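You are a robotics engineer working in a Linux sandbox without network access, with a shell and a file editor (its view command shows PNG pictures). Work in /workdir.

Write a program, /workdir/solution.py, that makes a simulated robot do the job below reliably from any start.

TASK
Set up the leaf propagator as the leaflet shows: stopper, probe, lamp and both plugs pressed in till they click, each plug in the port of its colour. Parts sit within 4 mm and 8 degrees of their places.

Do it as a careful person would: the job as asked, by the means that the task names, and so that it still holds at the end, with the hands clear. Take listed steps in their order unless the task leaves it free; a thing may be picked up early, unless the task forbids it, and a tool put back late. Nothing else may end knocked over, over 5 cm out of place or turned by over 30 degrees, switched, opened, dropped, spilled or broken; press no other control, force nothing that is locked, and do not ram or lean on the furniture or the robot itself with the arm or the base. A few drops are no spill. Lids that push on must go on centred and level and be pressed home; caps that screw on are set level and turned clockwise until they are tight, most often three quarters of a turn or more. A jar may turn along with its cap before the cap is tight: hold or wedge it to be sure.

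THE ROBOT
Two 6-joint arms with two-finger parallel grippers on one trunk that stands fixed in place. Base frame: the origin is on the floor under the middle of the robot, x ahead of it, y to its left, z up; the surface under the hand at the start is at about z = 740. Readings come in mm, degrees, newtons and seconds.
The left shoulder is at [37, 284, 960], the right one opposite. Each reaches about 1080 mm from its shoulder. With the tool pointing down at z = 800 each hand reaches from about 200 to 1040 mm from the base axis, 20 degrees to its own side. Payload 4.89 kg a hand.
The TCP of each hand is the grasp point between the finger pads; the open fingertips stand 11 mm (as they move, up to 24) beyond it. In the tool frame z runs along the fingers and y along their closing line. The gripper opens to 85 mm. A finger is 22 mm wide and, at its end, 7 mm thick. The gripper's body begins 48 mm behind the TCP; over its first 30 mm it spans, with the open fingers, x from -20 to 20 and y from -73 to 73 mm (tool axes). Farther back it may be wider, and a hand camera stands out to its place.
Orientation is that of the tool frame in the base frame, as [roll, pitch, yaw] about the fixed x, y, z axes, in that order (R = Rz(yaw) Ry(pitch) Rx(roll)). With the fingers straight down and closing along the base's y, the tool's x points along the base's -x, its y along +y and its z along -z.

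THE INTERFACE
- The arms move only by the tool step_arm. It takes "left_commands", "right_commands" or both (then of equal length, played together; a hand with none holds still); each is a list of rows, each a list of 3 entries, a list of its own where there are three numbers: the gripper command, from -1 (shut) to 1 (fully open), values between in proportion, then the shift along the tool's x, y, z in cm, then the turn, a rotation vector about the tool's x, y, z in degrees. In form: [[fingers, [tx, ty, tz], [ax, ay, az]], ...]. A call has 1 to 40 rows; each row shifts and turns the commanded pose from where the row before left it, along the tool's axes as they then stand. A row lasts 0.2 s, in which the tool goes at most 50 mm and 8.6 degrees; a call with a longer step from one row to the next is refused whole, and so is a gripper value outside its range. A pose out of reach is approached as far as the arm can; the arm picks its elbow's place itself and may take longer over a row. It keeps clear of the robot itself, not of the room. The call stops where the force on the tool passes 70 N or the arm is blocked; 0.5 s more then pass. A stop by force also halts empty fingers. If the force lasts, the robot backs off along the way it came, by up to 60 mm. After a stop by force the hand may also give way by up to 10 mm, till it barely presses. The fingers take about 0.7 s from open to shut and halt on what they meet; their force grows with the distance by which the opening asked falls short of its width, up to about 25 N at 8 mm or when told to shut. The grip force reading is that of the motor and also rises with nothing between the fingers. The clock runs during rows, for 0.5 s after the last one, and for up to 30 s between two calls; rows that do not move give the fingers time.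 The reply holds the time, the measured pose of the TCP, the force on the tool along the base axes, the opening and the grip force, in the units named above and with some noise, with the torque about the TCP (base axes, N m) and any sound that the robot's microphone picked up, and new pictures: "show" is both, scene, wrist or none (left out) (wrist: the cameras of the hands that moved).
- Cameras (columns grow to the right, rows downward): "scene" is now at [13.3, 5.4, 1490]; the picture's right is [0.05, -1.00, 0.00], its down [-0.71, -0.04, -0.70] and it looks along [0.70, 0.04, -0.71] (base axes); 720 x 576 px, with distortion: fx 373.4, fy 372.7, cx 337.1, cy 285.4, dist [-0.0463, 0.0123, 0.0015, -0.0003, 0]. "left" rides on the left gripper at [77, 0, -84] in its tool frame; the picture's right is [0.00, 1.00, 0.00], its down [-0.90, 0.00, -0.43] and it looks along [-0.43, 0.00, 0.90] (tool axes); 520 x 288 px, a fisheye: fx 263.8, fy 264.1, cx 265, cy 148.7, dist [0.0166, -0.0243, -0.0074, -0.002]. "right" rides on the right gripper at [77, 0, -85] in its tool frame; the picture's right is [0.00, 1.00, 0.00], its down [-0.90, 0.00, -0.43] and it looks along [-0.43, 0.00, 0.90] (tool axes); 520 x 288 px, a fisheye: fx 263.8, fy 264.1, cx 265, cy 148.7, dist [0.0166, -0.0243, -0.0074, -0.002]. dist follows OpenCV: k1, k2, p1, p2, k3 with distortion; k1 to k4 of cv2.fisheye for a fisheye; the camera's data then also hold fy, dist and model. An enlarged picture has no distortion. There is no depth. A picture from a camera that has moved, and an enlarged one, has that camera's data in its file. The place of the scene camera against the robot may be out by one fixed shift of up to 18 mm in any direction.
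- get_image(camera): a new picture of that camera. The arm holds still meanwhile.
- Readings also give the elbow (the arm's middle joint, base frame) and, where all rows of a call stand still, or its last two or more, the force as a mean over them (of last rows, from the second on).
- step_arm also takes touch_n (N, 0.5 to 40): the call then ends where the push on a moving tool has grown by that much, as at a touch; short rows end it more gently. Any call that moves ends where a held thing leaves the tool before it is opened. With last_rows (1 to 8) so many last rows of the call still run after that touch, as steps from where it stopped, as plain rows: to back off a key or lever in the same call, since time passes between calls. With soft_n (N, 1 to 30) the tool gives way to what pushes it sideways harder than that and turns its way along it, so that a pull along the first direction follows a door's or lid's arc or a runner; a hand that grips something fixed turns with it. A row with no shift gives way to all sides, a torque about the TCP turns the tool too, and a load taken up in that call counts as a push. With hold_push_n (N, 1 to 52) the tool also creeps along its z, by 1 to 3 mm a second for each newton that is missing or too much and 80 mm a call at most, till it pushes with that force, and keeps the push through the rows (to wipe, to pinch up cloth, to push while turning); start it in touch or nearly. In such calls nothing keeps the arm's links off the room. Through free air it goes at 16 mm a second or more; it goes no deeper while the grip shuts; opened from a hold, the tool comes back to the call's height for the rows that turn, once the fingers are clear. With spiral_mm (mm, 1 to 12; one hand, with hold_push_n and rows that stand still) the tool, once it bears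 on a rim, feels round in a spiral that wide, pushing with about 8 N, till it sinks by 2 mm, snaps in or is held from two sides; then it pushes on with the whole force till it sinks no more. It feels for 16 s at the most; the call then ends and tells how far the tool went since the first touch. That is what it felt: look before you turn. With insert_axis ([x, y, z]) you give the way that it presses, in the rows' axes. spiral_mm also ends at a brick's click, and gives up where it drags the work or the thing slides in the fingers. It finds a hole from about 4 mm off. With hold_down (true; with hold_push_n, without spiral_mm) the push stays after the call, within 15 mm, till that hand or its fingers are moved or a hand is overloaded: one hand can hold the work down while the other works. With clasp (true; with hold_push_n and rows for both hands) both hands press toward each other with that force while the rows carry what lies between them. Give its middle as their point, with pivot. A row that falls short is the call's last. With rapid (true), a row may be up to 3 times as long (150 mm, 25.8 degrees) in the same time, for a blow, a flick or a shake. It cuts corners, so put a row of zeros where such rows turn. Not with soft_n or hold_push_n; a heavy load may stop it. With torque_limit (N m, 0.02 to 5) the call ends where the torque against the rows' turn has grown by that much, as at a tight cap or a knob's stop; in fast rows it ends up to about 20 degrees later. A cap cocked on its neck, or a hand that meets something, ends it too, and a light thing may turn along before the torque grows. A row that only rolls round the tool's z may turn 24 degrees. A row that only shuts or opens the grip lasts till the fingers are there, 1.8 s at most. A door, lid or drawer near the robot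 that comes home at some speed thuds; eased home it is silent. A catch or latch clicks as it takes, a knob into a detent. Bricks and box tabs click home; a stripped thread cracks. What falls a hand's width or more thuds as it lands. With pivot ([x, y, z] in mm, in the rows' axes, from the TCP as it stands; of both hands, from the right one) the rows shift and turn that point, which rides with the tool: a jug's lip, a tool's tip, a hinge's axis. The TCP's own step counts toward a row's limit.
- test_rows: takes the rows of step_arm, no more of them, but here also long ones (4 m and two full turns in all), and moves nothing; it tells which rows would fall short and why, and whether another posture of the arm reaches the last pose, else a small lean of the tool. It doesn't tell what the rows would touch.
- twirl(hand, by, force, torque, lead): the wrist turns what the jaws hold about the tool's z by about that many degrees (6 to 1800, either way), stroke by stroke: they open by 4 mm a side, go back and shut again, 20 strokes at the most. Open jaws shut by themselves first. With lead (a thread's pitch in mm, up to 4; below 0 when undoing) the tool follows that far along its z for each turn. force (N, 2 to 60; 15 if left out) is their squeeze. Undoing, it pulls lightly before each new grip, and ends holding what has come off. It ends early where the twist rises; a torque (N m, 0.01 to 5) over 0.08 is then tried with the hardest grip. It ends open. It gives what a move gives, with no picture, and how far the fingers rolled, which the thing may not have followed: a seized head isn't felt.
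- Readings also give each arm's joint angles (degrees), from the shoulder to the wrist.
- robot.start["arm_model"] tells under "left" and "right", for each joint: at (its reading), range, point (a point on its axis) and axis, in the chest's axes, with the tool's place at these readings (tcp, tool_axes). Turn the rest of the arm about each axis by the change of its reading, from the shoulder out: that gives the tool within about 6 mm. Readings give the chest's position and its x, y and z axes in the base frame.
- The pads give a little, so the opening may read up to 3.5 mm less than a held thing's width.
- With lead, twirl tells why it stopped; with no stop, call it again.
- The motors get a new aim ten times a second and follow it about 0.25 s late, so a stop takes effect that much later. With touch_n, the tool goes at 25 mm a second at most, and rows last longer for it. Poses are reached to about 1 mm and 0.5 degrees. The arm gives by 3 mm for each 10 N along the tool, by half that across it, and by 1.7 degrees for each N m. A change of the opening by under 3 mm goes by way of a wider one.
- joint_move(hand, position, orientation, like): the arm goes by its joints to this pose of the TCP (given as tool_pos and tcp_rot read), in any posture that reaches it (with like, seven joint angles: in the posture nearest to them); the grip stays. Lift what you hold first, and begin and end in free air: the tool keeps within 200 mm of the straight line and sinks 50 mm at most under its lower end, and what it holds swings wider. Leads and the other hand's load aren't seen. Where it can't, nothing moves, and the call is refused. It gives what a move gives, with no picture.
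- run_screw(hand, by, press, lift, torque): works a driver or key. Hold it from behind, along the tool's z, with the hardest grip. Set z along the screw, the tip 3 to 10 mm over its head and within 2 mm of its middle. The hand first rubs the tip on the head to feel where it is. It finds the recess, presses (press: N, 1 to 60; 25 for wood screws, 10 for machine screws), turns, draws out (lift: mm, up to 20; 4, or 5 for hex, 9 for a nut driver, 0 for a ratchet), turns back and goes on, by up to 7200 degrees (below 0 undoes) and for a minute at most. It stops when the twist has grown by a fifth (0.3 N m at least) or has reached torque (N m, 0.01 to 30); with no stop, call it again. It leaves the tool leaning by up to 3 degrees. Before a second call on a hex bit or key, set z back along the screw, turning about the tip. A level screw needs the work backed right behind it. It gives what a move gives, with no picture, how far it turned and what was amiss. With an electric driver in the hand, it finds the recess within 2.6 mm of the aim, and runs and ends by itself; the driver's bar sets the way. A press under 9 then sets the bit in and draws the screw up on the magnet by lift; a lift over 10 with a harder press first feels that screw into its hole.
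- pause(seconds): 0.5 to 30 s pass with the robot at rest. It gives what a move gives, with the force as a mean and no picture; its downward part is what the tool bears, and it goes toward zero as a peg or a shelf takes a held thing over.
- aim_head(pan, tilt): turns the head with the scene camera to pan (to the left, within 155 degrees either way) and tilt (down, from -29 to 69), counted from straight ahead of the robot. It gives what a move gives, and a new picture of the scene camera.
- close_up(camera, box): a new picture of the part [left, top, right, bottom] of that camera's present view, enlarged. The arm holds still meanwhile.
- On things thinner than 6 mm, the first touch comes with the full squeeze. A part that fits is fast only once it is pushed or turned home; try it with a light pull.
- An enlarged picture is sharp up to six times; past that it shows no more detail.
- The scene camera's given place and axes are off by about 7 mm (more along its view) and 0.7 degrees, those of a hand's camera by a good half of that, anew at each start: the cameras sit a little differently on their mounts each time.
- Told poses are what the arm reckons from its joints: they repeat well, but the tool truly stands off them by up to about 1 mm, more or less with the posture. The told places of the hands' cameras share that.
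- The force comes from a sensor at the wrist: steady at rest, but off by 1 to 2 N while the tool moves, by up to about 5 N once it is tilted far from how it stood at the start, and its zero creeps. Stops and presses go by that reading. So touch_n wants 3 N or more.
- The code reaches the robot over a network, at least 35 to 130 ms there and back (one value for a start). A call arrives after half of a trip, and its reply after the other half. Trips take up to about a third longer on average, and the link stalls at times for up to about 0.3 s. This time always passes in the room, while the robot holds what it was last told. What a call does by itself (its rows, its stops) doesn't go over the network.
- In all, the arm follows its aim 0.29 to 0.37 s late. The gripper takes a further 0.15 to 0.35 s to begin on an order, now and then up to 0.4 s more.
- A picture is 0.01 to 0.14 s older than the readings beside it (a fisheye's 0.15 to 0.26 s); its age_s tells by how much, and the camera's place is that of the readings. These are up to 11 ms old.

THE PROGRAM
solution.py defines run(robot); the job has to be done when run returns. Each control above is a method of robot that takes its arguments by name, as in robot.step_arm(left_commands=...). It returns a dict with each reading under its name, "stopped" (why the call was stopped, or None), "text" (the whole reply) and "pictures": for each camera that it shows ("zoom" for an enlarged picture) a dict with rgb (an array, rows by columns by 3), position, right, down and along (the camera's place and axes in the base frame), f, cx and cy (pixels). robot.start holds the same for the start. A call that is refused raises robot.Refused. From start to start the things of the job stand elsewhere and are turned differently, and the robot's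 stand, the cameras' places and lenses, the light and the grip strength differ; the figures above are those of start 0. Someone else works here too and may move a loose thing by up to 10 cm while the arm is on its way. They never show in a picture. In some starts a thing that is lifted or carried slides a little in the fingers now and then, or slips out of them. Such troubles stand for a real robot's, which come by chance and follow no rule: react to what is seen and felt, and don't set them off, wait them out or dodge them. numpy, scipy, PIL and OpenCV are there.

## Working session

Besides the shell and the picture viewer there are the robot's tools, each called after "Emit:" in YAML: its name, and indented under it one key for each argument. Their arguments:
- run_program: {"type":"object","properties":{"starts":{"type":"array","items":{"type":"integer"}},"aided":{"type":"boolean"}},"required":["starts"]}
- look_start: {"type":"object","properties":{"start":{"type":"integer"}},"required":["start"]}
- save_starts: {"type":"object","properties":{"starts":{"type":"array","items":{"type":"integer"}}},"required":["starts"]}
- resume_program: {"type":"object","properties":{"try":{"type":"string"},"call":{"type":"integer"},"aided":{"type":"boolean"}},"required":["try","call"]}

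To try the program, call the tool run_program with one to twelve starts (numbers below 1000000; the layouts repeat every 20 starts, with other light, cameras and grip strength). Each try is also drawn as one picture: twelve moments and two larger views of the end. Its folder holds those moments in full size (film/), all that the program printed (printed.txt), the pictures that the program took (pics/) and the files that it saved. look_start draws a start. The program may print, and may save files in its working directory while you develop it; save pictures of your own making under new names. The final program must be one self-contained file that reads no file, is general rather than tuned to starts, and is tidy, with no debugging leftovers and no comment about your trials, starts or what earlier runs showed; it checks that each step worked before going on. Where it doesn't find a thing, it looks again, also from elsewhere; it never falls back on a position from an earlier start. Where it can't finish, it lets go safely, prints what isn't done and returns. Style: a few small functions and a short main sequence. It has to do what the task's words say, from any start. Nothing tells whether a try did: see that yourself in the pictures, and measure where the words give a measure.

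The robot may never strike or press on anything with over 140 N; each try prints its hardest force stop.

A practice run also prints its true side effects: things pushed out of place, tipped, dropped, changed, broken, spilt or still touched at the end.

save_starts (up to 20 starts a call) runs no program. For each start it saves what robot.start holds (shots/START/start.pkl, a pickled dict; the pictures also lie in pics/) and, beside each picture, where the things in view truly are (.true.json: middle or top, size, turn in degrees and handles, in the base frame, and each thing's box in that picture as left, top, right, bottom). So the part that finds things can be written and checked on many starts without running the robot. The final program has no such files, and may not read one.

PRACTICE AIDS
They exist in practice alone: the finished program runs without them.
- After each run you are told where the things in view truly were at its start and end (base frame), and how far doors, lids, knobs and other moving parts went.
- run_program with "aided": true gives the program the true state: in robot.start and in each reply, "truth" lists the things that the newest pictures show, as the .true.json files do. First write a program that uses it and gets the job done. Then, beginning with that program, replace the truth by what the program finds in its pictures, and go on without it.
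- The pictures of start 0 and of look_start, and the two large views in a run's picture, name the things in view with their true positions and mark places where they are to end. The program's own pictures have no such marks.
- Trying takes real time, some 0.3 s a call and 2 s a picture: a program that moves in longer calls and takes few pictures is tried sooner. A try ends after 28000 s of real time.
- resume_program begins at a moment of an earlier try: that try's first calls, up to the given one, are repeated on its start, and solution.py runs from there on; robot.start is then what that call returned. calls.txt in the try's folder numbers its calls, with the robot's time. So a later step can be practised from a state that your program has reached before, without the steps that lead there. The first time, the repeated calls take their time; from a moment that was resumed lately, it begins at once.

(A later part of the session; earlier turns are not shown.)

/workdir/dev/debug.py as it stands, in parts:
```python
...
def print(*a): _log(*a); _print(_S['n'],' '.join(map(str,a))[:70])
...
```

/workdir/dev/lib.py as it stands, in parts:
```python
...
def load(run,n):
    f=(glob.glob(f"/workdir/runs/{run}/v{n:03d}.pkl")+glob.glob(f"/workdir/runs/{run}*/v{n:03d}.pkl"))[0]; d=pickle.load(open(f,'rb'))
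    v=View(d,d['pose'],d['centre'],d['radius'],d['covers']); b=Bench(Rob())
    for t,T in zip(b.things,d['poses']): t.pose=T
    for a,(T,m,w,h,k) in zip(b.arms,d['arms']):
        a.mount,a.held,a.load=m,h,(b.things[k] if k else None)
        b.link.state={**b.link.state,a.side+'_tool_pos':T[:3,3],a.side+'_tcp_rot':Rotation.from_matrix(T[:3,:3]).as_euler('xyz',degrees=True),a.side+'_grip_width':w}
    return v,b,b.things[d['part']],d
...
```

```bash
cd /workdir/dev; cat f_job.py; cat debug.py build.sh resume.sh log.sh
```

```text
# ---------------------------------------------------------------- the job

@dataclass
class Plan:
    """Which arm takes a part, how the part then sits in its hand, its width there, the opening before, and where it goes."""
    arm: Arm
    held: np.ndarray
    width: float
    opening: float
    goal: np.ndarray


def lean(T):
    return angle(T[:3, 2], -UP)


def grasps(bench, arm, part):
    """The arm's clear ways of taking the part: cost, the part's pose in the hand, its width there and the opening before."""
    obstacles, covers = bench.obstacles(arm, part), bench.boxes(part)
    for (tips, width), slack in product(part.holds(), (8,) if part.lying and part.tied else (20, 7)):
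        held = inv(tips @ shift(z=-tip(width)))
        T = part.pose @ inv(held)
        if lean(T) < 62:
            cost = arm.crowding([T, T @ shift(z=-30), T @ shift(z=-HOVER), shift(z=part.depth + 30) @ T], hand(width + slack), obstacles)
            cost += 3 * hidden((T @ shift(z=-HOVER) @ MOUNT)[:3, 3], part.middle[None], covers)[0]
            cost += isinstance(part, Peg) * max(0, 30 - angle(apply(inv(held), MOUNT[:3, 3]), UP)) / 5
            cost += 2 * sum(np.allclose(held, old) for old in part.missed) + RANDOM.uniform(0, part.failures)
            if cost < np.inf:
                yield cost + lean(T) / 20 + abs(arm.roll(T)) / 300 + 50 / slack + width / 10, held, width, width + slack


def plan(bench, part, goals):
    """The plan that takes the part to one of the goals (each with a cost) with the most room, or None."""
    options = []
    for rank, arm in enumerate(bench.by_nearness(part.middle)):
        for (cost, held, *widths), (extra, goal) in product(grasps(bench, arm, part), goals):
            A, B = part.pose @ inv(held), goal @ inv(held)
            if lean(B) < 80:
                twist = np.arccos(np.clip((np.trace(goal[:3, :3].T @ part.pose[:3, :3]) - 1) / 2, -1, 1))
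                cost += extra + 2 * rank + twist / 2 + lean(B) / 20 + (abs(arm.roll(B)) + 2 * abs(arm.roll(B) - arm.roll(A))) / 300
                options.append((cost, Plan(arm, held, *widths, goal)))
    least, best, obstacles = np.inf, None, {arm: bench.obstacles(arm, part) for arm in bench.arms}
    for cost, way in sorted(options, key=first)[:1500]:
        if cost < least:
            T = way.goal @ inv(way.held)
            cost += way.arm.crowding([T, T @ shift(z=-60), shift(z=part.depth + 30) @ T], hand(way.width + 9), obstacles[way.arm])
            least, best = min((least, best), (cost, way), key=first)
    return best


def confirm(bench, arm, part):
    """Makes sure that the part is still where it was seen, and refines its pose."""
    view = arm.look(part.middle, part.size + 20).behind(bench.boxes(part))
    (T, share), (joint, joint_share) = part.settle(part.pose, view), part.settle(part.pose, *part.views, view)
    moved = np.linalg.norm(apply(T @ inv(part.pose), part.middle) - part.middle)
    agreed = joint_share > max(share - 0.1, SURE)
    if not agreed and (share < 0.35 or moved > 6):
        raise Trouble(f"the {part.name} is not where it was")
    part.pose, part.views = (joint, (*part.views, view)) if agreed or moved < 2.5 else (T, (view,))


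def pick(bench, part, way):
    """Takes the part and lifts it."""
    arm = way.arm

    def grasp(short=0):
        return part.pose @ inv(way.held) @ shift(z=-short)

    arm.grip(way.opening)
    bench.travel(arm, grasp(HOVER))
    confirm(bench, arm, part)
    try:
        arm.reach(grasp(40))
        arm.reach(grasp(), stride=10, touch_n=6)
        confirm(bench, arm, part)
        if gap(arm.pose, grasp()) > 2:
            arm.reach(grasp(), stride=2, touch_n=6)
        x, _, z = (inv(arm.pose) @ grasp())[:3, 3]
        arm.grip(0)
        if not min(map(second, part.holds())) - 5 < arm.width < way.width + 2.5:
            raise Trouble(f"the fingers did not close on the {part.name}")
    except Trouble:
        part.missed += (way.held,)
        let_go(arm)
        raise
    arm.load, arm.held = part, shift(x, 0, z) @ way.held
    arm.reach(shift(z=part.depth + 30) @ arm.pose, stride=8)


def in_hand(arm, view):
    """How well the held part fits the view, and its pose in the hand: as it was taken or, if that doesn't fit, as it has slid."""
    part, pinch = arm.load, arm.pose @ shift(z=tip(arm.width) - 10)
    plain, points = [(points, "any") for points, _ in part.shapes], corners(part.boxes)
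    askew = isinstance(part, Peg) and part.lying  # a peg that is taken by its end may swing between the pads

    def settle(start, move, sliding):
        T = pinch @ move @ inv(pinch) @ start
        sigma = np.array([1.5, 0.4, 1.5, 0.4, 2, 0.4]) * (1 if sliding else min(1, part.size / 70)) + askew * np.array([0, 0.3, 0, 2.5, 0, 2.5])
        for shapes, reach in [(part.shapes, 5)] * sliding + [(plain, 1.5 + part.size / 40)]:
            T, share = fit([view], shapes, T, sigma, reach, inv(T) @ pinch)
        slid = np.linalg.norm(apply(T, points) - apply(start, points), axis=1).mean()
        return share - 0.1 * sliding - slid / (40 + part.size), T

    swings = [nudge(np.r_[0, 0, 0, a * arm.held[:3, 0]]) for a in (0, -5, 5)[:3 if askew else 1]]
    found = [max((settle(arm.pose @ arm.held, swing, False) for swing in swings), key=first)]
    share, T = found[0]
    if share < 0.65 * min(1, len(outline(view, inv(view.pose) @ T, plain)[0]) / 20):
        found += [settle(T, shift(x, 0, z) @ turn("y", a), True) for x, z, a in product((0, -6, 6), (0, -6, 6, 12), (0, -10, 10, -22, 22))]
    share, T = max(found, key=first)
    return share, inv(arm.pose) @ T


def take_aim(bench, arm, holder, target):
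    """Looks at how the part sits in the fingers, and at the thing that it is to go into."""
    part = arm.load
    middle = apply(arm.pose @ arm.held @ inv(part.pose), part.middle)
    view = arm.look((apply(target, part.depth * UP * (not part.clicks)) + middle) / 2, part.size + 35)
    pads = placed(arm.pose, fingers(arm.width - 3))
    share, held = in_hand(arm, view.behind(pads).ignoring(placed(target, [block(22, 22, -9, 1)] * isinstance(part, Peg))))
    if share > 0.35:
        arm.held = held
    view = view.behind(bench.boxes(holder) + placed(arm.pose @ arm.held, part.boxes))
    T, share = fit([view], holder.shapes, holder.pose, [1.5, 1.5, 0.3, 0.1, 0.1, 0.5], 2.5)
    if share > 0.4:
        holder.pose = T


def push(arm, force, **options):
    """Pushes straight down."""
    arm.step([STILL] * 5, hold_push_n=force, insert_axis=(-arm.pose[2, :3]).tolist(), **options)


def sweep(bench, arm, centre, direction):
    """Brushes over a hole in the base with the tip of the held part, to push aside a lead that lies there."""
    poses = [pose(apply(turn("z", direction), [x, 0, z])) @ centre for x, z in ((-12, 5), (-12, 1), (25, 1), (25, 5), (0, 5))]
    if arm.crowding(poses, arm.cloud, bench.obstacles(arm, bench.base)) < np.inf:
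        arm.go(*poses, stride=4, touch_n=4)
        arm.reach(poses[-1], stride=4)


def insert(bench, arm, holder, goal):
    """Puts the held part into its place on the holder, presses it till it clicks if it is to, and lets go."""
    part, seat, link = arm.load, inv(holder.pose) @ goal, bench.link
    clicks = part.clicks and holder is not bench.block

    def over(height):
        return shift(z=height) @ holder.pose @ seat @ inv(arm.held)

    bench.travel(arm, over(part.depth + 30))
    latched = link.latched
    for attempt in range(3):
        take_aim(bench, arm, holder, holder.pose @ seat)
        if arm.crowding([over(4), over(part.depth + 20)], hand(round(arm.width)), bench.obstacles(arm)) == np.inf:
            raise Trouble(f"the {part.name} has turned too far in the fingers")
        arm.reach(over(part.depth + 20), over(part.depth + 5), stride=10)
        if clicks and holder is bench.base and attempt + part.failures:
            sweep(bench, arm, over(part.depth), 90 * (attempt + part.failures))
        arm.go(over(-3), stride=2, touch_n=4)
        if arm.holding and link.latched <= latched and (clicks or arm.pose[2, 3] > over(2)[2, 3]):
            push(arm, 20 if clicks else 8, spiral_mm=4 + 2 * attempt)
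        if not arm.holding:
            break
        if link.latched > latched or (attempt or not clicks) and -4 < arm.pose[2, 3] - over(0)[2, 3] < 2 + attempt:
            let_go(arm)
            part.fast = link.latched > latched
            return
        arm.reach(shift(z=over(part.depth + 30)[2, 3] - arm.pose[2, 3]) @ arm.pose, stride=10)
    raise Trouble(f"the {part.name} did not go in")


def set_down(bench, arm, goal):
    """Lowers the held part till it touches, at the goal if there is a way there, and lets go."""
    part, target = arm.load, goal @ inv(arm.held)
    with suppress(Trouble):
        if arm.holding:
            bench.travel(arm, shift(z=part.depth + 30) @ target)
            arm.reach(shift(z=part.depth + 10) @ target, stride=10)
    if arm.holding:
        arm.go(shift(z=TABLE - arm.pose[2, 3]) @ arm.pose, stride=3, touch_n=4)
    if arm.holding and part.clicks and goal[2, 2] > 0.9 and 5 < gap(arm.pose, target) < part.depth + 5:
        push(arm, 8, spiral_mm=8)
    let_go(arm)


def let_go(arm):
    """Opens the fingers a little and draws the hand back."""
    if arm.load:
        arm.load.pose = arm.pose @ arm.held
        if not arm.holding:
            arm.load.pose[2, 3] = TABLE
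    arm.load = None
    arm.grip(max(arm.opening, arm.width + 9))
    arm.go(arm.pose @ shift(z=-60), stride=10)


def press_home(bench, part):
    """Presses on top of a part that stands in its place, with the shut fingers."""
    top = apply(part.pose, corners(part.boxes)[:, 2].max() * UP)
    arm = bench.by_nearness(top)[0]
    poses = [pose(top + (tip(0) + 10) * UP) @ turn("z", yaw) @ DOWN for yaw in range(0, 360, 30)]
    above = min(poses, key=lambda T: arm.crowding([shift(z=-12) @ T], hand(0), bench.obstacles(arm, part)) + abs(arm.roll(T)) / 100)
    arm.grip(0)
    bench.travel(arm, above)
    latched = bench.link.latched
    if arm.go(shift(z=-16) @ above, stride=2, touch_n=4):
        push(arm, 25)
    arm.go(shift(z=40) @ arm.pose, stride=10)
    part.fast = part.fast or bench.link.latched > latched


def in_place(part, goal):
    tilt, twist = angle(part.pose[:3, 2], UP), angle(goal[:3, 0], part.pose[:3, 0])
    return gap(part.pose, goal) < 3 and tilt < min(np.degrees(3 / part.size) + 1, 7) and (twist < 4 or isinstance(part, Peg))


def haul(bench, arm, part):
    """With the other end of its lead in the hand, lifts a part out of a tight corner and lowers it onto a free spot."""
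    spare, obstacles = min(bench.spare(part), key=first)[1], bench.obstacles(arm)
    above = [pose([*xy, TABLE + LEAD + 180], arm.pose[:3, :3]) for xy in np.linspace(part.middle[:2], spare[:2, 3], 20)]
    above = [T for T in above if arm.crowding([T], hand(0), obstacles) < 3]
    if above and not arm.go(above[0], above[-1], shift(z=-160) @ above[-1], stride=10, touch_n=6):
        part.pose = spare


def carry(bench, part, holder, goals, hauling=False):
    """Takes the part to one of its places or, if it lies too awkwardly for that, lays it out anew."""
    direct = plan(bench, part, [(0, goal) for goal in goals])
    way = direct or plan(bench, part, bench.spare(part))
    if part is bench.probe and (not way or too_short(bench, part.tied, goals[0]) and part.failures < 3):
        return park(bench, part.tied, hauling=not way)
    if part is bench.lamp and in_the_way(bench, bench.blue_plug, goals[0]) and part.failures < 3:
        return park(bench, bench.blue_plug)
    if not way:
        raise Trouble(f"no way to take the {part.name}")
    try:
        pick(bench, part, way)
        if hauling:
            haul(bench, way.arm, part.tied)
        if direct:
            insert(bench, way.arm, holder, way.goal)
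    finally:
        if way.arm.load:
            set_down(bench, way.arm, part.pose if direct else way.goal)


def park(bench, plug, hauling=False):
    """Moves a plug to the spare hole of the parts block, or back to its own place if that hole is taken."""
    bench.inspect(bench.block)
    bench.find(plug)
    hole = bench.block.pose @ shift(*SPARE_HOLE)
    hole = hole if bench.vacant(plug, hole) else plug.pose
    carry(bench, plug, bench.block, [hole @ turn("z", spin) for spin in plug.spins()], hauling)


def too_short(bench, plug, goal):
    """Whether the plug's lead would not reach the goal unless the plug is parked nearer."""
    hole = bench.block.pose @ shift(*SPARE_HOLE)
    return plug.pose is not None and bench.vacant(plug, hole) and gap(plug.pose, goal) > max(LEAD - 40, gap(hole, goal) + 30)


def in_the_way(bench, plug, goal):
    """Whether the plug's lead may run across the goal unless the plug is parked."""
    hole = bench.block.pose @ shift(*SPARE_HOLE)
    return plug.pose is not None and bench.vacant(plug, hole) and gap(plug.pose, hole) > 20 and angle(*((T - plug.tied.pose)[:2, 3] for T in (plug.pose, goal))) < 65


def install(bench, part, holder, seats):
    """Puts a part in one of its seats, and tries again until it is heard to click or seen to be there."""
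    pressing = False
    for _ in range(16):
        goals = [holder.pose @ seat @ turn("z", spin) for seat in seats for spin in part.spins()
                 if all(gap(holder.pose @ seat, other.pose) > 10 for other in bench.standing(part) if other.fast and other.name == part.name)]
        try:
            bench.find(part)
            seated = any(in_place(part, goal) for goal in goals)
            part.fast = seated and (part.fast or not part.clicks)
            pressing = seated and part.clicks and not pressing
            if pressing:
                press_home(bench, part)
            elif not part.fast:
                carry(bench, part, holder, goals)
        except Trouble as trouble:
            print(f"Trying again: {trouble}")
            part.failures += 1
        if part.fast:
            return
    raise Trouble(f"the {part.name} could not be put in its place")


def steps(bench):
    """Each part, the thing that it goes on and its seats there, in the leaflet's order."""
    return [(bench.grid, bench.base, [shift(*WELL, FLOOR)]),
            *((cell, bench.grid, [shift(*hole) for hole in HOLES]) for cell in bench.cells),
            (bench.dome, bench.base, [shift(*WELL, LEDGE)]),
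            (bench.stopper, bench.dome, [shift(-40, 0, VENT)]),
            (bench.probe, bench.dome, [shift(40, 0, VENT)]),
            (bench.lamp, bench.base, [shift(*SOCKET, DECK)]),
            (bench.blue_plug, bench.base, [shift(*BLUE_PORT, DECK)]),
            (bench.yellow_plug, bench.base, [shift(*YELLOW_PORT, DECK)])]


def get_ready(bench):
    """Surveys the bench, calibrates both hands' cameras and looks closely at what stands about the parts block."""
    bench.survey()
    for arm in bench.arms:
        if not any(bench.calibrate(arm, rolls) for rolls in ((-65, 0, 65), (100, 30, -40), (-100, -30, 40))):
            raise Trouble(f"the {arm.side} camera does not show the base clearly")
    bench.inspect(bench.block)
    for part in [bench.lamp, *bench.pegs]:
        with suppress(Trouble):
            bench.find(part)


def run(robot):
    bench = Bench(robot)
    try:
        get_ready(bench)
        for step in steps(bench):
            install(bench, *step)
        catches = [step for step in steps(bench) if step[0].clicks]
        for step in catches:
            if bench.link.latched < len(catches):  # one of them was heard to spring open again
                install(bench, *step)
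    except Trouble as trouble:
        print(f"Stopped: {trouble}")
    for arm in bench.arms:
        with suppress(Trouble):
            bench.travel(arm, arm.rest)
    print("Not done:", ", ".join(part.name for part, *_ in steps(bench) if not part.fast) or "nothing")


# ================= dev only
import time as _t, pickle as _p, sys as _s, traceback as _tb
np.set_printoptions(precision=1,suppress=True,linewidth=200)
_N={'grid':'cell grid','cell':'leaf cutting cell','dome':'clear dome','lamp':'grow lamp','stopper':'vent stopper','probe':'blue probe','base':'propagator base'}
_S=dict(n=0,t0=_t.time(),k=0,bench=None,truth=[],view=None)
_print=print; _LOG=open('log.txt','w')
def _log(*a): _print(f"[{_S['n']} {_t.time()-_S['t0']:.0f}s]",*a,flush=True,file=_LOG)
def print(*a): _log(*a); _print(_S['n'],' '.join(map(str,a))[:70])
_call=Link.call
def call(self,name,**k):
    r=_call(self,name,**k); _S['n']+=1
    if name=='close_up' and r.get('truth'): _S['truth']=r['truth']['things'] if isinstance(r['truth'],dict) else r['truth']
    if name=='step_arm':
        side='left' if 'left_commands' in k else 'right'; opt={a:(np.round(b,2) if a=='insert_axis' else b) for a,b in k.items() if 'commands' not in a}
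        extra=[l for l in r['text'].split('\n') if 'joints allow' not in l and not l.startswith(('left_','right_','time_s','chest','head pan','truth'))]
        if True:
            _log(side,len(k[side+'_commands']),opt or '',np.array(r[side+'_tool_pos']),'F',np.array(r[side+'_contact_force']),'w',r[side+'_grip_width'],'|',' '.join(extra)[:330])
    return r
Link.call=call
def _pic(tag,view,items):
    im=view.rgb[:,:,::-1].astype(np.uint8).copy()
    for T,shapes,v in items:
        C=inv(view.pose)@T
        for u,w in view.pixels(C,outline(v,C,shapes)[0]): cv2.circle(im,(int(u*16),int(w*16)),14,(255,0,255),-1,cv2.LINE_AA,4)
    cv2.putText(im,f"{_S['n']} {tag}",(4,16),0,.55,(0,255,255),2); cv2.imwrite(f"d{_S['n']:03d}.jpg",im)
def _dump(view,**k):
    _p.dump(dict(rgb=view.rgb.astype(np.uint8),f=view.f,cx=view.middle[0],cy=view.middle[1],pose=view.pose,centre=view.centre,radius=view.radius,covers=view.covers,truth=_S['truth'],
      poses=[t.pose for t in _S['bench'].things],arms=[(a.pose,a.mount,a.width,a.held,a.load and _S['bench'].things.index(a.load)) for a in _S['bench'].arms],**k),open(f"v{_S['n']:03d}.pkl",'wb'))
def _err(part,T):
    ts=[t for t in _S['truth'] if t['name']==_N.get(part.name,part.name)]
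    if not ts or T is None: return ''
    m=apply(T@inv(part.pose),part.middle); t=min(ts,key=lambda t:np.linalg.norm(m-t['centre']))
    return f"true {t['centre']} yaw {t.get('yaw')} tilt {t.get('tilt')} err {m-t['centre']}"
def _show(T): return f"{T[:3,3]} yaw {heading(T[:,0]):.1f} tilt {angle(T[:3,2],UP):.1f}"
_rec=Bench.recognise
def recognise(self,part,view,*a,**k):
    _dump(view,part=self.things.index(part)); ok=_rec(self,part,view,*a,**k); v=view.behind(self.boxes(part))
    share=align([(v,part.shapes,lambda x:inv(v.pose)@part.pose)],[1],.6)[1][0] if part.pose is not None else 0
    _log('see',part.name,ok,f'{share:.2f}',_show(part.pose),_err(part,part.pose)); _pic(f'{part.name} {ok} {share:.2f}',view,[(part.pose,part.shapes,v)]); return ok
Bench.recognise=recognise
_look=Arm.look
def look(self,*a): _S['view']=_look(self,*a); return _S['view']
Arm.look=look
def _share(v,shapes,T): return align([(v,shapes,lambda x:inv(v.pose)@T)],[1],.6)[1][0]
_aim=take_aim
def take_aim(bench,arm,holder,target):
    h,P=arm.held,holder.pose; part=arm.load
    try: _aim(bench,arm,holder,target)
    finally:
        v=_S['view']; _dump(v,part=bench.things.index(part),held0=h,holder=bench.things.index(holder),holder0=P); d=arm.held@inv(h); T=arm.pose@arm.held
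        w=v.behind(bench.boxes(holder)+placed(T,part.boxes))
        _log('aim',part.name,f'{_share(v,part.shapes,T):.2f}','held moved',arm.held[:3,3]-h[:3,3],Rotation.from_matrix(d[:3,:3]).as_rotvec(degrees=True),f'holder {_share(w,holder.shapes,holder.pose):.2f} moved',holder.pose[:3,3]-P[:3,3],_err(part,T))
        _pic('aim '+part.name,v,[(T,part.shapes,v),(holder.pose,holder.shapes,w)])
_conf=confirm
def confirm(bench,arm,part):
    P=part.pose
    try: _conf(bench,arm,part)
    finally:
        v=_S['view']; Q=part.pose; part.pose=P; _dump(v,part=bench.things.index(part)); part.pose=Q; w=v.behind(bench.boxes(part))
        _log('confirm',part.name,f'{_share(w,part.shapes,Q):.2f}','moved',Q[:3,3]-P[:3,3],f'tilt {angle(Q[:3,2],UP):.0f}',_err(part,Q)); _pic('confirm '+part.name,v,[(Q,part.shapes,w)])
_haul=haul
def haul(bench,arm,part):
    def go(*goals,**k):
        for g in goals:
            r=Arm.go(arm,g,**k); im=bench.link.zoom('scene',np.array([470,230]),np.array([200,160]))['rgb']; cv2.imwrite(f"d{_S['n']:03d}.jpg",im[:,:,::-1])
            _log('haul',g[:3,3],r,[t['centre'] for t in _S['truth'] if t['name']=='blue probe'])
            if r: return r
    arm.go=go
    try: _haul(bench,arm,part)
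    finally: del arm.go
_plan=plan
def plan(bench,part,goals):
    r=_plan(bench,part,goals)
    if r: g=part.pose@inv(r.held); e=r.goal@inv(r.held); _log('plan',part.name,r.arm.side,f'roll {r.arm.roll(g):.0f}>{r.arm.roll(e):.0f} lean {lean(g):.0f}>{lean(e):.0f} open {r.opening}',_show(r.goal))
    else: _log('plan',part.name,None)
    return r
_cal=Bench.calibrate
def calibrate(self,arm,rolls): ok=_cal(self,arm,rolls); _log(ok,'calibrated',arm.side,(inv(MOUNT)@arm.mount)[:3,3],_show(self.base.pose),_err(self.base,self.base.pose)); return ok
Bench.calibrate=calibrate
_init=Bench.__init__
def __init__(self,robot): _init(self,robot); _S['bench']=self
Bench.__init__=__init__
_inst=install
def install(bench,part,holder,seat):
    st=bench.link.robot.start
    _p.dump(dict(n=_S['n'],poses=[t.pose for t in bench.things],mounts=[a.mount for a in bench.arms],corr=bench.link.correction,done=[k for k,t in enumerate(bench.things) if t.fast],clicked=[k for k,t in enumerate(bench.things) if t.fast and t.clicks],
      start={k:({c:{a:(np.shape(b) if a=='rgb' else b) for a,b in p.items()} for c,p in v.items()} if k=='pictures' else v) for k,v in st.items() if k!='truth'},state={k:v for k,v in bench.link.state.items() if k not in('truth','pictures')}),open(f"s{_S['n']:03d}_{part.name.replace(' ','')}.pkl",'wb'))
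    _log('=== install',part.name); return _inst(bench,part,holder,seat)
_run=run
def run(robot):
    _S.update(n=0,t0=_t.time())
    try: _run(robot)
    except Exception: _tb.print_exc(file=_s.stdout)
    _log('end')
#!/bin/bash
cd /workdir/dev
if [ "$1" = final ]; then cat [a-z]_*.py > ../solution.py; else cat [a-z]_*.py debug.py $1 > ../solution.py; fi
python -m py_compile ../solution.py && wc -l ../solution.py
#!/bin/bash
# resume.sh RUN N : builds a solution that goes on from the state dump at call N of that run
cd /workdir/dev
f=$(ls ../runs/$1*/s$(printf %03d $2)_*.pkl | head -1)
python - $f <<'P' > /tmp/hook.py
import sys,base64
print("import base64 as _b\n_R=_p.loads(_b.b64decode(%r))"%base64.b64encode(open(sys.argv[1],'rb').read()))
print('''
def _restore(self):
    for t,T in zip(self.things,_R['poses']): t.pose=T
    for a,m in zip(self.arms,_R['mounts']): a.mount=m
    self.link.correction=_R['corr']; self.link.latched=len(_R['clicked']); _S['n']=_R['n']; _S['skip']=[self.things[k] for k in _R['done']]
    for k in _R['done']: self.things[k].fast=True
Bench.survey=_restore
get_ready=lambda bench:bench.survey()
_inst2=install
def install(bench,part,holder,seat):
    if part in _S['skip']: _S['skip'].remove(part)
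    else: _inst2(bench,part,holder,seat)
_run2=run
def run(robot):
    st=_R['start']; st['pictures']={c:{**p,'rgb':np.zeros(p['rgb'],'u1')} for c,p in st['pictures'].items()}
    robot.start={**st,**_R['state'],'pictures':st['pictures']}; _run2(robot)
''')
P
cat /tmp/hook.py $3 > /tmp/hook2.py; ./build.sh /tmp/hook2.py; echo $f
#!/bin/bash
# log.sh RUN [from] [to] [width]
f=$(ls /workdir/runs/$1/log.txt /workdir/runs/$1/printed.txt 2>/dev/null | head -1)
sed 's/[a-z]* joints allow a turn[^]]*\]//; s/the commanded pose now lies on.*got//; s/stopped in row [0-9]* ([a-z]* hand): the force on the tool changed by as much as was asked;/TOUCH/; s/stopped in row 5 ([a-z]* hand)://; s/; the commanded pose is now the measured one//; s/the [a-z]* tool went since the first touch/went/; s/.insert_axis.: array([^)]*)//; s/  */ /g' $f | sed -E 's#(hardest press of base, trunk or arm so far: [0-9]+ N )?stops so far: [0-9]+(, the hardest at [0-9]+ N)?##' | awk -v a=${2:-0} -v b=${3:-99999} '{ if (match($0,/^\[[0-9]+/)) n=substr($0,2,RLENGTH-1)+0; if (n>=a && n<=b) print }' | grep -Ev '^\[[0-9]+ [0-9]+s\] (left|right) [0-9]+ (\{.touch_n.: 6\} )?\[.*\| *$' | cut -c1-${4:-230}
```

```bash
cd /workdir; ls runs | tail -40; grep -c leant runs/027*/log.txt; for r in runs/027*; do echo $r; cat $r/printed.txt | cut -c1-100 | head -30; done
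```

```text
015_start4
016_start4
017_start0
017_start13
018_start13
019_start1
019_start12
019_start15
019_start18
019_start3
019_start8
021_start1
021_start11
021_start12
021_start18
021_start3
021_start4
021_start6
021_start8
022_start3
023_start102
023_start105
023_start107
023_start109
023_start110
023_start114
024_start0
025_start120
025_start121
025_start123
025_start124
025_start126
025_start127
026_start121
027_start128
027_start131
027_start132
027_start133
027_start135
027_start143
runs/027_start128/log.txt:0
runs/027_start131/log.txt:0
runs/027_start132/log.txt:0
runs/027_start133/log.txt:0
runs/027_start135/log.txt:0
runs/027_start143/log.txt:0
runs/027_start128
308 Not done: nothing
runs/027_start131
259 Trying again: the left hand fell short: None
266 Trying again: the left hand fell short: None
273 Trying again: the left hand fell short: None
280 Trying again: the left hand fell short: None
368 Not done: nothing
runs/027_start132
263 Trying again: the probe has turned too far in the fingers
347 Not done: nothing
runs/027_start133
356 Not done: nothing
runs/027_start135
232 Trying again: the probe is not where it was
315 Not done: nothing
runs/027_start143
250 Trying again: the fingers did not close on the probe
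331 Trying again: the blue plug is not where it was
353 Trying again: the right hand fell short: stopped in row 4 (right hand)
383 Trying again: the blue plug is not where it was
398 Trying again: the fingers did not close on the blue plug
413 Trying again: the fingers did not close on the blue plug
424 Trying again: the right hand fell short: stopped in row 5 (right hand)
438 Trying again: the fingers did not close on the blue plug
452 Trying again: the fingers did not close on the blue plug
465 Trying again: the blue plug is not where it was
481 Trying again: the fingers did not close on the blue plug
505 Trying again: the blue plug did not go in
521 Trying again: the blue plug is not where it was
531 Trying again: the blue plug is not where it was
564 Trying again: the blue plug is not where it was
564 Stopped: the blue plug could not be put in its place
566 Not done: blue plug, yellow plug
```

View /workdir/start0/pics/000_scene.png

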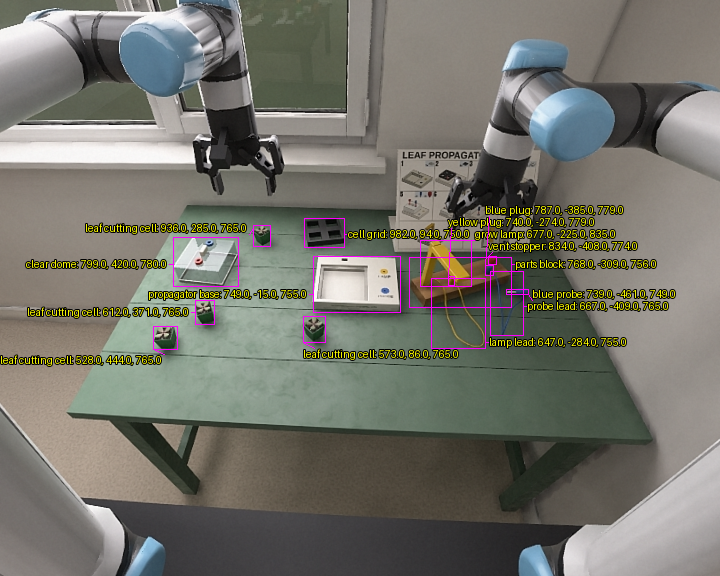

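```bash
cd /workdir/dev; ./log.sh 027_start131 225 300 200
```

```text
[226 872s] confirm blue plug 0.72 moved [ 0.5 -0.1 -0.2] tilt 2 
[231 891s] aim blue plug 0.49 held moved [0.2 0.1 0.1] [-0. 0. 0.] holder 0.64 moved [-0.4 -0. -0. ] 
[233 906s] right 12 {'touch_n': 4} [ 725.9 -315.5 803.5] F [-0.8 1. 0.9] w 13.7 | TOUCH 
[238 917s] see probe True 0.82 [ 663.5 -303.3 748. ] yaw 30.0 tilt 95.3 
[238 918s] plan probe None
[238 920s] plan probe right roll 145>-9 lean 15>20 open 24 [ 460.1 -364.8 748. ] yaw 0.0 tilt 90.0
[242 936s] confirm probe 0.79 moved [-1.9 -1.3 -0. ] tilt 90 
[246 948s] confirm probe 0.86 moved [-0. -0.1 -0. ] tilt 90 
[251 1004s] right 22 {'touch_n': 4} [ 470. -365. 767.9] F [0.7 0.3 2.1] w 15.5 | TOUCH 
[256 1019s] see probe True 0.94 [ 462.4 -368.9 747.9] yaw -23.5 tilt 89.0 
[256 1020s] plan probe left roll 136>-15 lean 14>75 open 24 [684.8 32.2 832.6] yaw -170.1 tilt 0.2
[259 1043s] Trying again: the left hand fell short: None
[263 1068s] see probe True 0.92 [ 462.4 -368.8 747.9] yaw 166.8 tilt 90.6 
[263 1069s] plan probe left roll 135>-47 lean 26>65 open 24 [684.8 32.2 832.6] yaw -150.1 tilt 0.2
[266 1090s] Trying again: the left hand fell short: None
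[270 1112s] see probe True 0.92 [ 462.2 -368.9 747.9] yaw 167.5 tilt 90.6 
[270 1113s] plan probe left roll 135>-19 lean 21>70 open 24 [684.8 32.2 832.6] yaw -170.1 tilt 0.2
[273 1132s] Trying again: the left hand fell short: None
[277 1157s] see probe True 0.93 [ 462.4 -368.5 748. ] yaw 167.3 tilt 90.3 
[277 1158s] plan probe left roll 135>-15 lean 15>75 open 24 [684.8 32.2 832.6] yaw -170.1 tilt 0.2
[280 1179s] Trying again: the left hand fell short: None
[284 1199s] see probe True 0.92 [ 462.4 -369. 747.9] yaw 167.3 tilt 90.6 
[284 1200s] plan probe left roll -45>161 lean 21>70 open 24 [684.8 32.2 832.6] yaw -170.1 tilt 0.2
[289 1218s] confirm probe 0.84 moved [0.8 0. 0.2] tilt 90 
[293 1227s] confirm probe 0.71 moved [ 0.6 -0.2 -0. ] tilt 90 
[299 1290s] aim probe 0.73 held moved [-0.3 -0.2 -0.4] [ 0.2 -0. 0.2] holder 0.72 moved [ 0.8 -0.9 0.1] 
```

```bash
cd /workdir/dev; ./log.sh 027_start143 225 570 170
```

```text
[228 935s] confirm probe 0.09 moved [0. 0. 0.] tilt 90 
[233 982s] left 23 {'touch_n': 4} [811.1 154.2 772.2] F [0.3 1.3 2.4] w 15.5 | TOUCH 
[238 999s] see probe True 0.91 [830.6 160.2 748. ] yaw -152.5 tilt 90.1 
[238 1000s] plan probe left roll 139>99 lean 40>50 open 24 [635.4 -68.7 833.4] yaw 70.1 tilt 0.4
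[242 1010s] confirm probe 0.89 moved [-0.1 0. 0. ] tilt 90 
[246 1022s] confirm probe 0.96 moved [ 2.2 3.8 -0.2] tilt 90 
[250 1055s] Trying again: the fingers did not close on the probe
[253 1067s] see probe True 0.92 [829.5 177.7 747.9] yaw -110.2 tilt 91.2 
[253 1069s] plan probe left roll 92>68 lean 36>55 open 24 [635.4 -68.7 833.4] yaw 90.1 tilt 0.4
[257 1083s] confirm probe 0.89 moved [-0.5 0.5 0.5] tilt 90 
[261 1096s] confirm probe 0.59 moved [ 0.1 0.1 -0. ] tilt 89 
[266 1139s] aim probe 0.72 held moved [0.9 0.7 0.4] [-0.7 0.3 1.5] holder 0.65 moved [-0.6 1.4 -0. ] 
[268 1163s] left 17 {'touch_n': 4} [634.6 -47.7 874.7] F [0.1 1.3 1.4] w 16.0 | TOUCH 
[269 1179s] left 5 {'hold_push_n': 20, , 'spiral_mm': 4} [634.9 -47.6 865.4] F [-0.8 0.6 3.2] w 16.0 | went: [0.3, 0.4, -8.1] heard: snap it sank and bears again, or is h
[271 1185s] === install lamp
[275 1200s] see lamp True 0.97 [ 769.5 -259.9 771.5] yaw -89.7 tilt 1.9 
[275 1200s] plan lamp right roll 2>20 lean 2>0 open 42 [724.9 -30.2 769.7] yaw -90.0 tilt 0.0
[278 1209s] see parts block True 0.85 [ 759.9 -372. 740.3] yaw -89.9 tilt 0.3 
[281 1218s] see blue plug True 0.86 [ 814.2 -143.5 746.9] yaw -70.1 tilt 88.1 
[281 1220s] plan blue plug right roll -78>-41 lean 38>50 open 22 [ 748.1 -389.6 772.4] yaw -149.9 tilt 0.3
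[285 1233s] confirm blue plug 0.72 moved [-0.2 0.1 0.2] tilt 89 
[289 1250s] confirm blue plug 0.48 moved [ 0.1 -0. -0.1] tilt 89 
[294 1339s] aim blue plug 0.77 held moved [ 0.8 -3. 0.3] [ 4.3 0.3 -5.6] holder 0.57 moved [-0.6 0. -0.1] 
[296 1368s] right 12 {'touch_n': 4} [ 733.2 -399.1 807.7] F [-1.1 0.5 2.2] w 13.2 | TOUCH 
[301 1400s] see lamp True 0.95 [ 769.4 -260.4 771.5] yaw -89.6 tilt 1.9 
[301 1401s] plan lamp right roll 2>20 lean 2>0 open 42 [724.9 -30.2 769.7] yaw -90.0 tilt 0.0
[305 1411s] confirm lamp 0.93 moved [ 0.4 0.6 -0. ] tilt 2 
[309 1419s] confirm lamp 0.86 moved [-0.1 -0.2 -0. ] tilt 2 
[314 1459s] aim lamp 0.74 held moved [-0.2 0. -0.6] [ 0. 0.2 -0.1] holder 0.91 moved [-0.1 0.4 -0. ] 
[316 1483s] right 16 {'touch_n': 4} [729.8 -29.8 915.6] F [ 1.6 1. -1.5] w 22.1 | heard: snap TOUCH 
[318 1488s] === install blue plug
[321 1497s] see blue plug True 0.85 [ 738.3 -373. 779.1] yaw -90.6 tilt 88.5 
[321 1497s] plan blue plug right roll 97>32 lean 18>70 open 22 [ 604.9 -143.2 769.7] yaw -69.8 tilt 0.0
[325 1510s] confirm blue plug 0.85 moved [-0.2 -0.3 0.3] tilt 85 
[329 1533s] confirm blue plug 0.04 moved [0. 0. 0.] tilt 85 
[331 1558s] Trying again: the blue plug is not where it was
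[334 1571s] see blue plug True 0.85 [ 729.8 -380. 779.1] yaw 79.7 tilt 90.5 
[334 1572s] plan blue plug right roll 106>32 lean 21>70 open 22 [ 604.9 -143.2 769.7] yaw -69.8 tilt 0.0
[338 1586s] confirm blue plug 0.78 moved [-0.1 -0. 0. ] tilt 90 
[342 1606s] confirm blue plug 0.96 moved [-3.2 -4.5 0.1] tilt 91 
[348 1703s] aim blue plug 0.50 held moved [-1.1 -2.8 -1.2] [ 3.2 -0.6 6.2] holder 0.87 moved [ 1.3 -0.4 -0.1] 
[350 1726s] right 30 {'touch_n': 4} [ 612.3 -174.4 813.6] F [0.3 1. 3.4] w 13.7 | TOUCH 
[351 1734s] right 4 [ 612.1 -164.1 812.5] F [ 0.6 0.8 -1.5] w 0.0 | stopped in row 4 (right hand): the held thing left the tool
[353 1746s] Trying again: the right hand fell short: stopped in row 4 (right hand): the held thing left the tool
[355 1750s] see blue plug True 0.74 [ 608.1 -136.6 776.6] yaw -50.2 tilt 72.2 
[355 1751s] plan blue plug None
[355 1752s] plan blue plug right roll 47>-2 lean 38>38 open 22 [ 492.1 -305.4 746.3] yaw 0.0 tilt 72.1
[359 1765s] confirm blue plug 0.58 moved [ 0.7 -1.1 0. ] tilt 88 
[363 1789s] confirm blue plug 0.53 moved [ 0.2 -0.3 0.1] tilt 89 
[368 1844s] right 19 {'touch_n': 4} [ 488.2 -305.6 769. ] F [0.6 1. 0.7] w 13.7 | TOUCH 
[373 1892s] see blue plug True 0.78 [ 496.2 -300.2 747. ] yaw -65.6 tilt 89.7 
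[373 1894s] plan blue plug right roll -92>-100 lean 40>50 open 22 [ 605.9 -143.5 769.6] yaw -90.1 tilt 0.0
[377 1938s] confirm blue plug 0.77 moved [ 2. 1.8 -0.1] tilt 89 
[381 1953s] confirm blue plug 0.13 moved [0. 0. 0.] tilt 89 
[383 1961s] Trying again: the blue plug is not where it was
[386 1974s] see blue plug True 0.81 [ 505.8 -302.2 746.9] yaw -58.2 tilt 88.4 
[386 1976s] plan blue plug right roll -99>-104 lean 33>55 open 22 [ 605.9 -143.5 769.6] yaw -90.1 tilt 0.0
[390 1993s] confirm blue plug 0.79 moved [-0.5 -0. 0.4] tilt 89 
[394 2010s] confirm blue plug 0.77 moved [ 3. -3.1 -0.4] tilt 90 
[396 2029s] right 1 [ 493.8 -277.4 770.9] F [ 0. -0.3 1.7] w 0.0 | stopped in row 1 (right hand): the held thing left the tool
[398 2039s] Trying again: the fingers did not close on the blue plug
[401 2050s] see blue plug True 0.80 [ 517.7 -308.6 746.9] yaw -50.2 tilt 89.8 
[401 2052s] plan blue plug right roll -117>-125 lean 40>50 open 22 [ 605.9 -143.5 769.6] yaw -70.1 tilt 0.0
[405 2067s] confirm blue plug 0.71 moved [-0.3 0.2 -0.2] tilt 88 
[409 2086s] confirm blue plug 0.82 moved [ 1.6 -2.9 0.2] tilt 88 
[411 2099s] right 1 [ 496.1 -285.2 769.6] F [-0.9 -0.1 1.9] w 0.0 | stopped in row 1 (right hand): the held thing left the tool
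[413 2110s] Trying again: the fingers did not close on the blue plug
[416 2124s] see blue plug True 0.87 [ 519.7 -317.5 747. ] yaw -53.6 tilt 88.5 
[416 2126s] plan blue plug right roll 68>55 lean 38>50 open 22 [ 605.9 -143.5 769.6] yaw -70.1 tilt 0.0
[420 2145s] confirm blue plug 0.92 moved [ 0.1 0.1 -0.1] tilt 90 
[422 2154s] right 5 {'touch_n': 6} [ 500.1 -287.9 767.1] F [ 0. -0.3 2.4] w 22.1 | TOUCH 
[424 2166s] Trying again: the right hand fell short: TOUCH 
[427 2181s] see blue plug True 0.86 [ 526.7 -319.3 746.9] yaw -50.0 tilt 88.8 
[427 2183s] plan blue plug right roll -115>-114 lean 54>35 open 22 [ 605.9 -143.5 769.6] yaw -70.1 tilt 0.0
[431 2199s] confirm blue plug 0.70 moved [-0.3 0. 0.1] tilt 90 
[435 2212s] confirm blue plug 0.05 moved [-0. 0. 0.] tilt 90 
[438 2228s] Trying again: the fingers did not close on the blue plug
[441 2239s] see blue plug True 0.87 [ 540.6 -301.3 747. ] yaw -30.8 tilt 89.0 
[441 2240s] plan blue plug right roll -133>-121 lean 44>45 open 22 [ 605.9 -143.5 769.6] yaw -70.1 tilt 0.0
[445 2256s] confirm blue plug 0.72 moved [-0.1 -0. 0. ] tilt 90 
[449 2273s] confirm blue plug 0.20 moved [ 0. 0. -0.] tilt 90 
[452 2293s] Trying again: the fingers did not close on the blue plug
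[455 2305s] see blue plug True 0.94 [ 548.5 -309.3 747. ] yaw -70.7 tilt 89.3 
[455 2307s] plan blue plug right roll -81>-68 lean 44>45 open 22 [ 605.9 -143.5 769.6] yaw -110.1 tilt 0.0
[459 2320s] confirm blue plug 0.62 moved [-0.3 -0.1 0.2] tilt 88 
[463 2334s] confirm blue plug 0.01 moved [0. 0. 0.] tilt 88 
[465 2349s] Trying again: the blue plug is not where it was
[468 2362s] see blue plug True 0.85 [ 558.7 -312.5 746.8] yaw -56.0 tilt 89.0 
[468 2363s] plan blue plug right roll -105>-104 lean 34>55 open 22 [ 605.9 -143.5 769.6] yaw -90.1 tilt 0.0
[472 2378s] confirm blue plug 0.71 moved [-0.2 0. 0.1] tilt 89 
[476 2393s] confirm blue plug 0.60 moved [ 4.2 -3.1 -0. ] tilt 73 
[481 2451s] Trying again: the fingers did not close on the blue plug
[484 2461s] see blue plug True 0.89 [ 573. -315.7 747. ] yaw -46.5 tilt 88.8 
[484 2462s] plan blue plug right roll 51>32 lean 19>70 open 22 [ 605.9 -143.5 769.6] yaw -70.1 tilt 0.0
[488 2474s] confirm blue plug 0.78 moved [-0.1 -0. -0. ] tilt 89 
[492 2486s] confirm blue plug 0.91 moved [ 3.7 -0.3 0. ] tilt 92 
[498 2555s] aim blue plug 0.70 held moved [-1.1 2.3 -0.9] [-2.4 -0.3 -4.9] holder 0.77 moved [ 0.4 -0.1 -0. ] 
[500 2603s] right 30 {'touch_n': 4} [ 613.1 -162.7 816.3] F [-0.2 1.2 -1.9] w 14.1 | 
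[502 2620s] right 12 {'touch_n': 4} [ 613.4 -162.1 812.5] F [ 0.3 1.1 -0.7] w 14.1 | TOUCH 
[503 2693s] right 5 {'hold_push_n': 20, , 'spiral_mm': 4} [ 607.8 -158.9 809.2] F [-0.2 1.1 -1.6] w 0.0 | went: [-5.5, 3.3, -3.3] the held thing left the tool
[505 2699s] Trying again: the blue plug did not go in
[507 2703s] see blue plug False 0.00 [ 599.5 -140.5 740. ] yaw -67.7 tilt 0.3 
[509 2710s] see blue plug True 0.97 [ 598.1 -131.3 776.5] yaw -99.7 tilt 71.0 
[511 2716s] see blue plug True 0.72 [ 597.2 -121.3 770.8] yaw -77.2 tilt 20.6 
[511 2719s] plan blue plug right roll -62>-51 lean 20>20 open 34 [ 606.1 -143.5 769.6] yaw -90.2 tilt 0.0
[515 2742s] confirm blue plug 0.37 moved [ 0.2 -2. -0.3] tilt 15 
[519 2771s] confirm blue plug 0.08 moved [0. 0. 0.] tilt 15 
[521 2792s] Trying again: the blue plug is not where it was
[523 2800s] see blue plug False 0.00 [ 597.4 -123.3 770.5] yaw -69.3 tilt 15.1 
[525 2817s] see blue plug True 0.83 [ 597.9 -133. 776.5] yaw -141.0 tilt 88.7 
[527 2831s] see blue plug True 0.75 [ 598. -132.3 776.5] yaw -138.9 tilt 89.8 
[527 2832s] plan blue plug None
[527 2835s] plan blue plug right roll -125>100 lean 20>20 open 47 [ 532.7 -305.5 747. ] yaw 0.0 tilt 90.0
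[531 2895s] confirm blue plug 0.15 moved [0. 0. 0.] tilt 90 
[531 2895s] Trying again: the blue plug is not where it was
[534 2911s] see blue plug True 0.75 [ 605.8 -140.5 776.4] yaw -118.2 tilt 89.4 
[534 2912s] plan blue plug None
[534 2916s] plan blue plug left roll 79>-72 lean 21>20 open 22 [ 532.3 -324.2 747. ] yaw 30.0 tilt 90.0
[539 2955s] confirm blue plug 0.80 moved [-0.9 -0.8 0.3] tilt 90 
[543 2966s] confirm blue plug 0.47 moved [-0.1 -0.1 0.1] tilt 90 
[548 3034s] left 19 {'touch_n': 4} [ 541.1 -319. 767.6] F [1.3 1.1 2.5] w 13.7 | TOUCH 
[554 3061s] see blue plug True 0.84 [ 534.1 -326.8 746.8] yaw 176.2 tilt 90.9 
[554 3062s] plan blue plug right roll -2>33 lean 21>70 open 22 [ 606.1 -143.5 769.6] yaw -70.2 tilt 0.0
[558 3075s] confirm blue plug 0.76 moved [ 0.4 -0.4 -0.4] tilt 91 
[562 3091s] confirm blue plug 0.08 moved [0. 0. 0.] tilt 91 
[564 3106s] Trying again: the blue plug is not where it was
[564 3106s] Stopped: the blue plug could not be put in its place
[566 3112s] Not done: blue plug, yellow plug
[566 3112s] end
```

```bash
cd /workdir; ls shots | head -30; python - <<'P'
import json,glob,numpy as np
for s in range(20):
    f=sorted(glob.glob(f'shots/{s}/pics/*scene*.true.json'))
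    if not f: print(s,'none'); continue
    d=json.load(open(f[0])); d=d['things'] if isinstance(d,dict) else d
    g={t['name']:t for t in d}
    def c(n): 
        t=g.get(n); 
        return (np.array(t.get('centre',t.get('top'))).round().astype(int).tolist(),t.get('yaw'),t.get('tilt')) if t else None
    b=np.array(c('propagator base')[0]); goal=b+[-14,-5,60]
    p=c('blue plug')
    print(s,'base',b,'block',c('parts block'),'plug',p,'d=',p and round(np.linalg.norm(goal-p[0])),'probe',c('blue probe'))
P
```

```text
0
1
10
11
12
13
14
15
16
17
18
19
2
20
21
23
28
3
32
35
36
38
4
5
52
6
7
8
9
0 base [749 -15 755] block ([768, -309, 756], -67.0, 0) plug ([787, -385, 779], -67.0, 0) d= 370 probe ([739, -461, 749], -19.0, 76)
1 base [649 -15 755] block ([700, -366, 756], -76.0, 0) plug ([707, -445, 779], -76.0, 0) d= 433 probe ([732, -554, 748], -102.0, 90)
2 base [599  35 755] block ([649, -326, 756], -87.0, 0) plug ([641, -404, 779], -87.0, 0) d= 439 probe ([671, -108, 749], 74.0, 76)
3 base [649 -65 755] block ([760, -372, 756], -90.0, 0) plug ([832, -122, 747], 8.0, 90) d= 215 probe ([776, -121, 748], 7.0, 90)
4 base [598  35 755] block ([710, -246, 756], -86.0, 0) plug ([704, -324, 779], -86.0, 0) d= 376 probe ([556, -115, 748], -137.0, 78)
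5 base [649 -15 755] block ([733, -354, 756], -104.0, 0) plug ([702, -426, 779], -104.0, 0) d= 413 probe ([840, -79, 749], -133.0, 76)
6 base [649 -65 755] block ([740, -371, 756], -86.0, 0) plug ([734, -449, 779], -86.0, 0) d= 393 probe ([789, -539, 748], 129.0, 78)
7 base [599  35 755] block ([700, -286, 756], -93.0, 0) plug ([683, -363, 779], -93.0, 0) d= 407 probe ([780, -27, 748], -157.0, 78)
8 base [649 -65 755] block ([717, -411, 756], -82.0, 0) plug ([716, -489, 779], -82.0, 0) d= 428 probe ([654, -267, 748], 132.0, 90)
9 base [649 -15 755] block ([672, -297, 756], -92.0, 0) plug ([657, -374, 779], -92.0, 0) d= 357 probe ([504, -128, 749], -57.0, 75)
10 base [648  35 755] block ([664, -272, 756], -96.0, 0) plug ([644, -348, 779], -96.0, 0) d= 380 probe ([680, -491, 748], 156.0, 81)
11 base [699  35 755] block ([745, -298, 756], -84.0, 0) plug ([741, -376, 779], -84.0, 0) d= 411 probe ([665, -304, 748], 123.0, 90)
12 base [ 749 -115  755] block None plug ([818, -467, 779], -93.0, 0) d= 359 probe ([887, -277, 758], -3.0, 90)
13 base [598  35 755] block ([713, -263, 756], -94.0, 0) plug ([695, -340, 779], -89.0, 0) d= 388 probe ([629, -372, 748], -97.0, 78)
14 base [699  35 755] block ([757, -236, 756], -96.0, 0) plug ([737, -312, 779], -96.0, 0) d= 348 probe ([772, -449, 748], -149.0, 78)
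15 base [598  35 755] block ([659, -331, 756], -95.0, 0) plug ([641, -407, 779], -95.0, 0) d= 442 probe ([710, -280, 775], -20.0, 3)Traceback (most recent call last):
  File "<stdin>", line 10, in <module>
TypeError: 'NoneType' object is not subscriptable
```

```bash
cd /workdir/dev; ./log.sh 027_start143 0 228 170 | grep -E "plug|probe|block|install" | head -60
```

```text
[28 155s] see parts block True 0.83 [ 760.1 -372.1 740.3] yaw -90.0 tilt 0.3 
[40 222s] see yellow plug True 0.95 [ 747.4 -330.1 772.8] yaw 175.9 tilt 0.4 
[43 249s] see blue plug True 0.88 [ 831.1 -115.5 746.9] yaw -81.9 tilt 90.3 
[46 268s] see probe True 0.90 [ 775.6 -118.3 747.8] yaw -79.4 tilt 91.4 
[46 268s] === install grid
[67 345s] === install cell
[90 424s] === install cell
[112 494s] === install cell
[134 571s] === install cell
[156 650s] === install dome
[178 729s] === install stopper
[199 817s] === install probe
[202 829s] see probe True 0.92 [ 775.7 -118.3 748. ] yaw -82.0 tilt 91.0 
[202 830s] plan probe None
[202 831s] plan probe right roll 4>115 lean 20>20 open 62 [829.7 154.5 748. ] yaw 0.0 tilt 90.0
[206 843s] confirm probe 0.96 moved [-0.1 -0. 0.2] tilt 90 
[210 852s] confirm probe 0.96 moved [ 0.1 -0.1 -0. ] tilt 90 
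[220 904s] see probe True 0.88 [840.7 30.4 747.9] yaw -100.5 tilt 90.3 
[220 905s] plan probe None
[220 906s] plan probe left roll -98>-9 lean 0>13 open 24 [829.6 154.5 747.9] yaw 0.0 tilt 77.4
[224 921s] confirm probe 0.89 moved [-0.9 0.7 0.8] tilt 90 
[228 935s] confirm probe 0.09 moved [0. 0. 0.] tilt 90 
```

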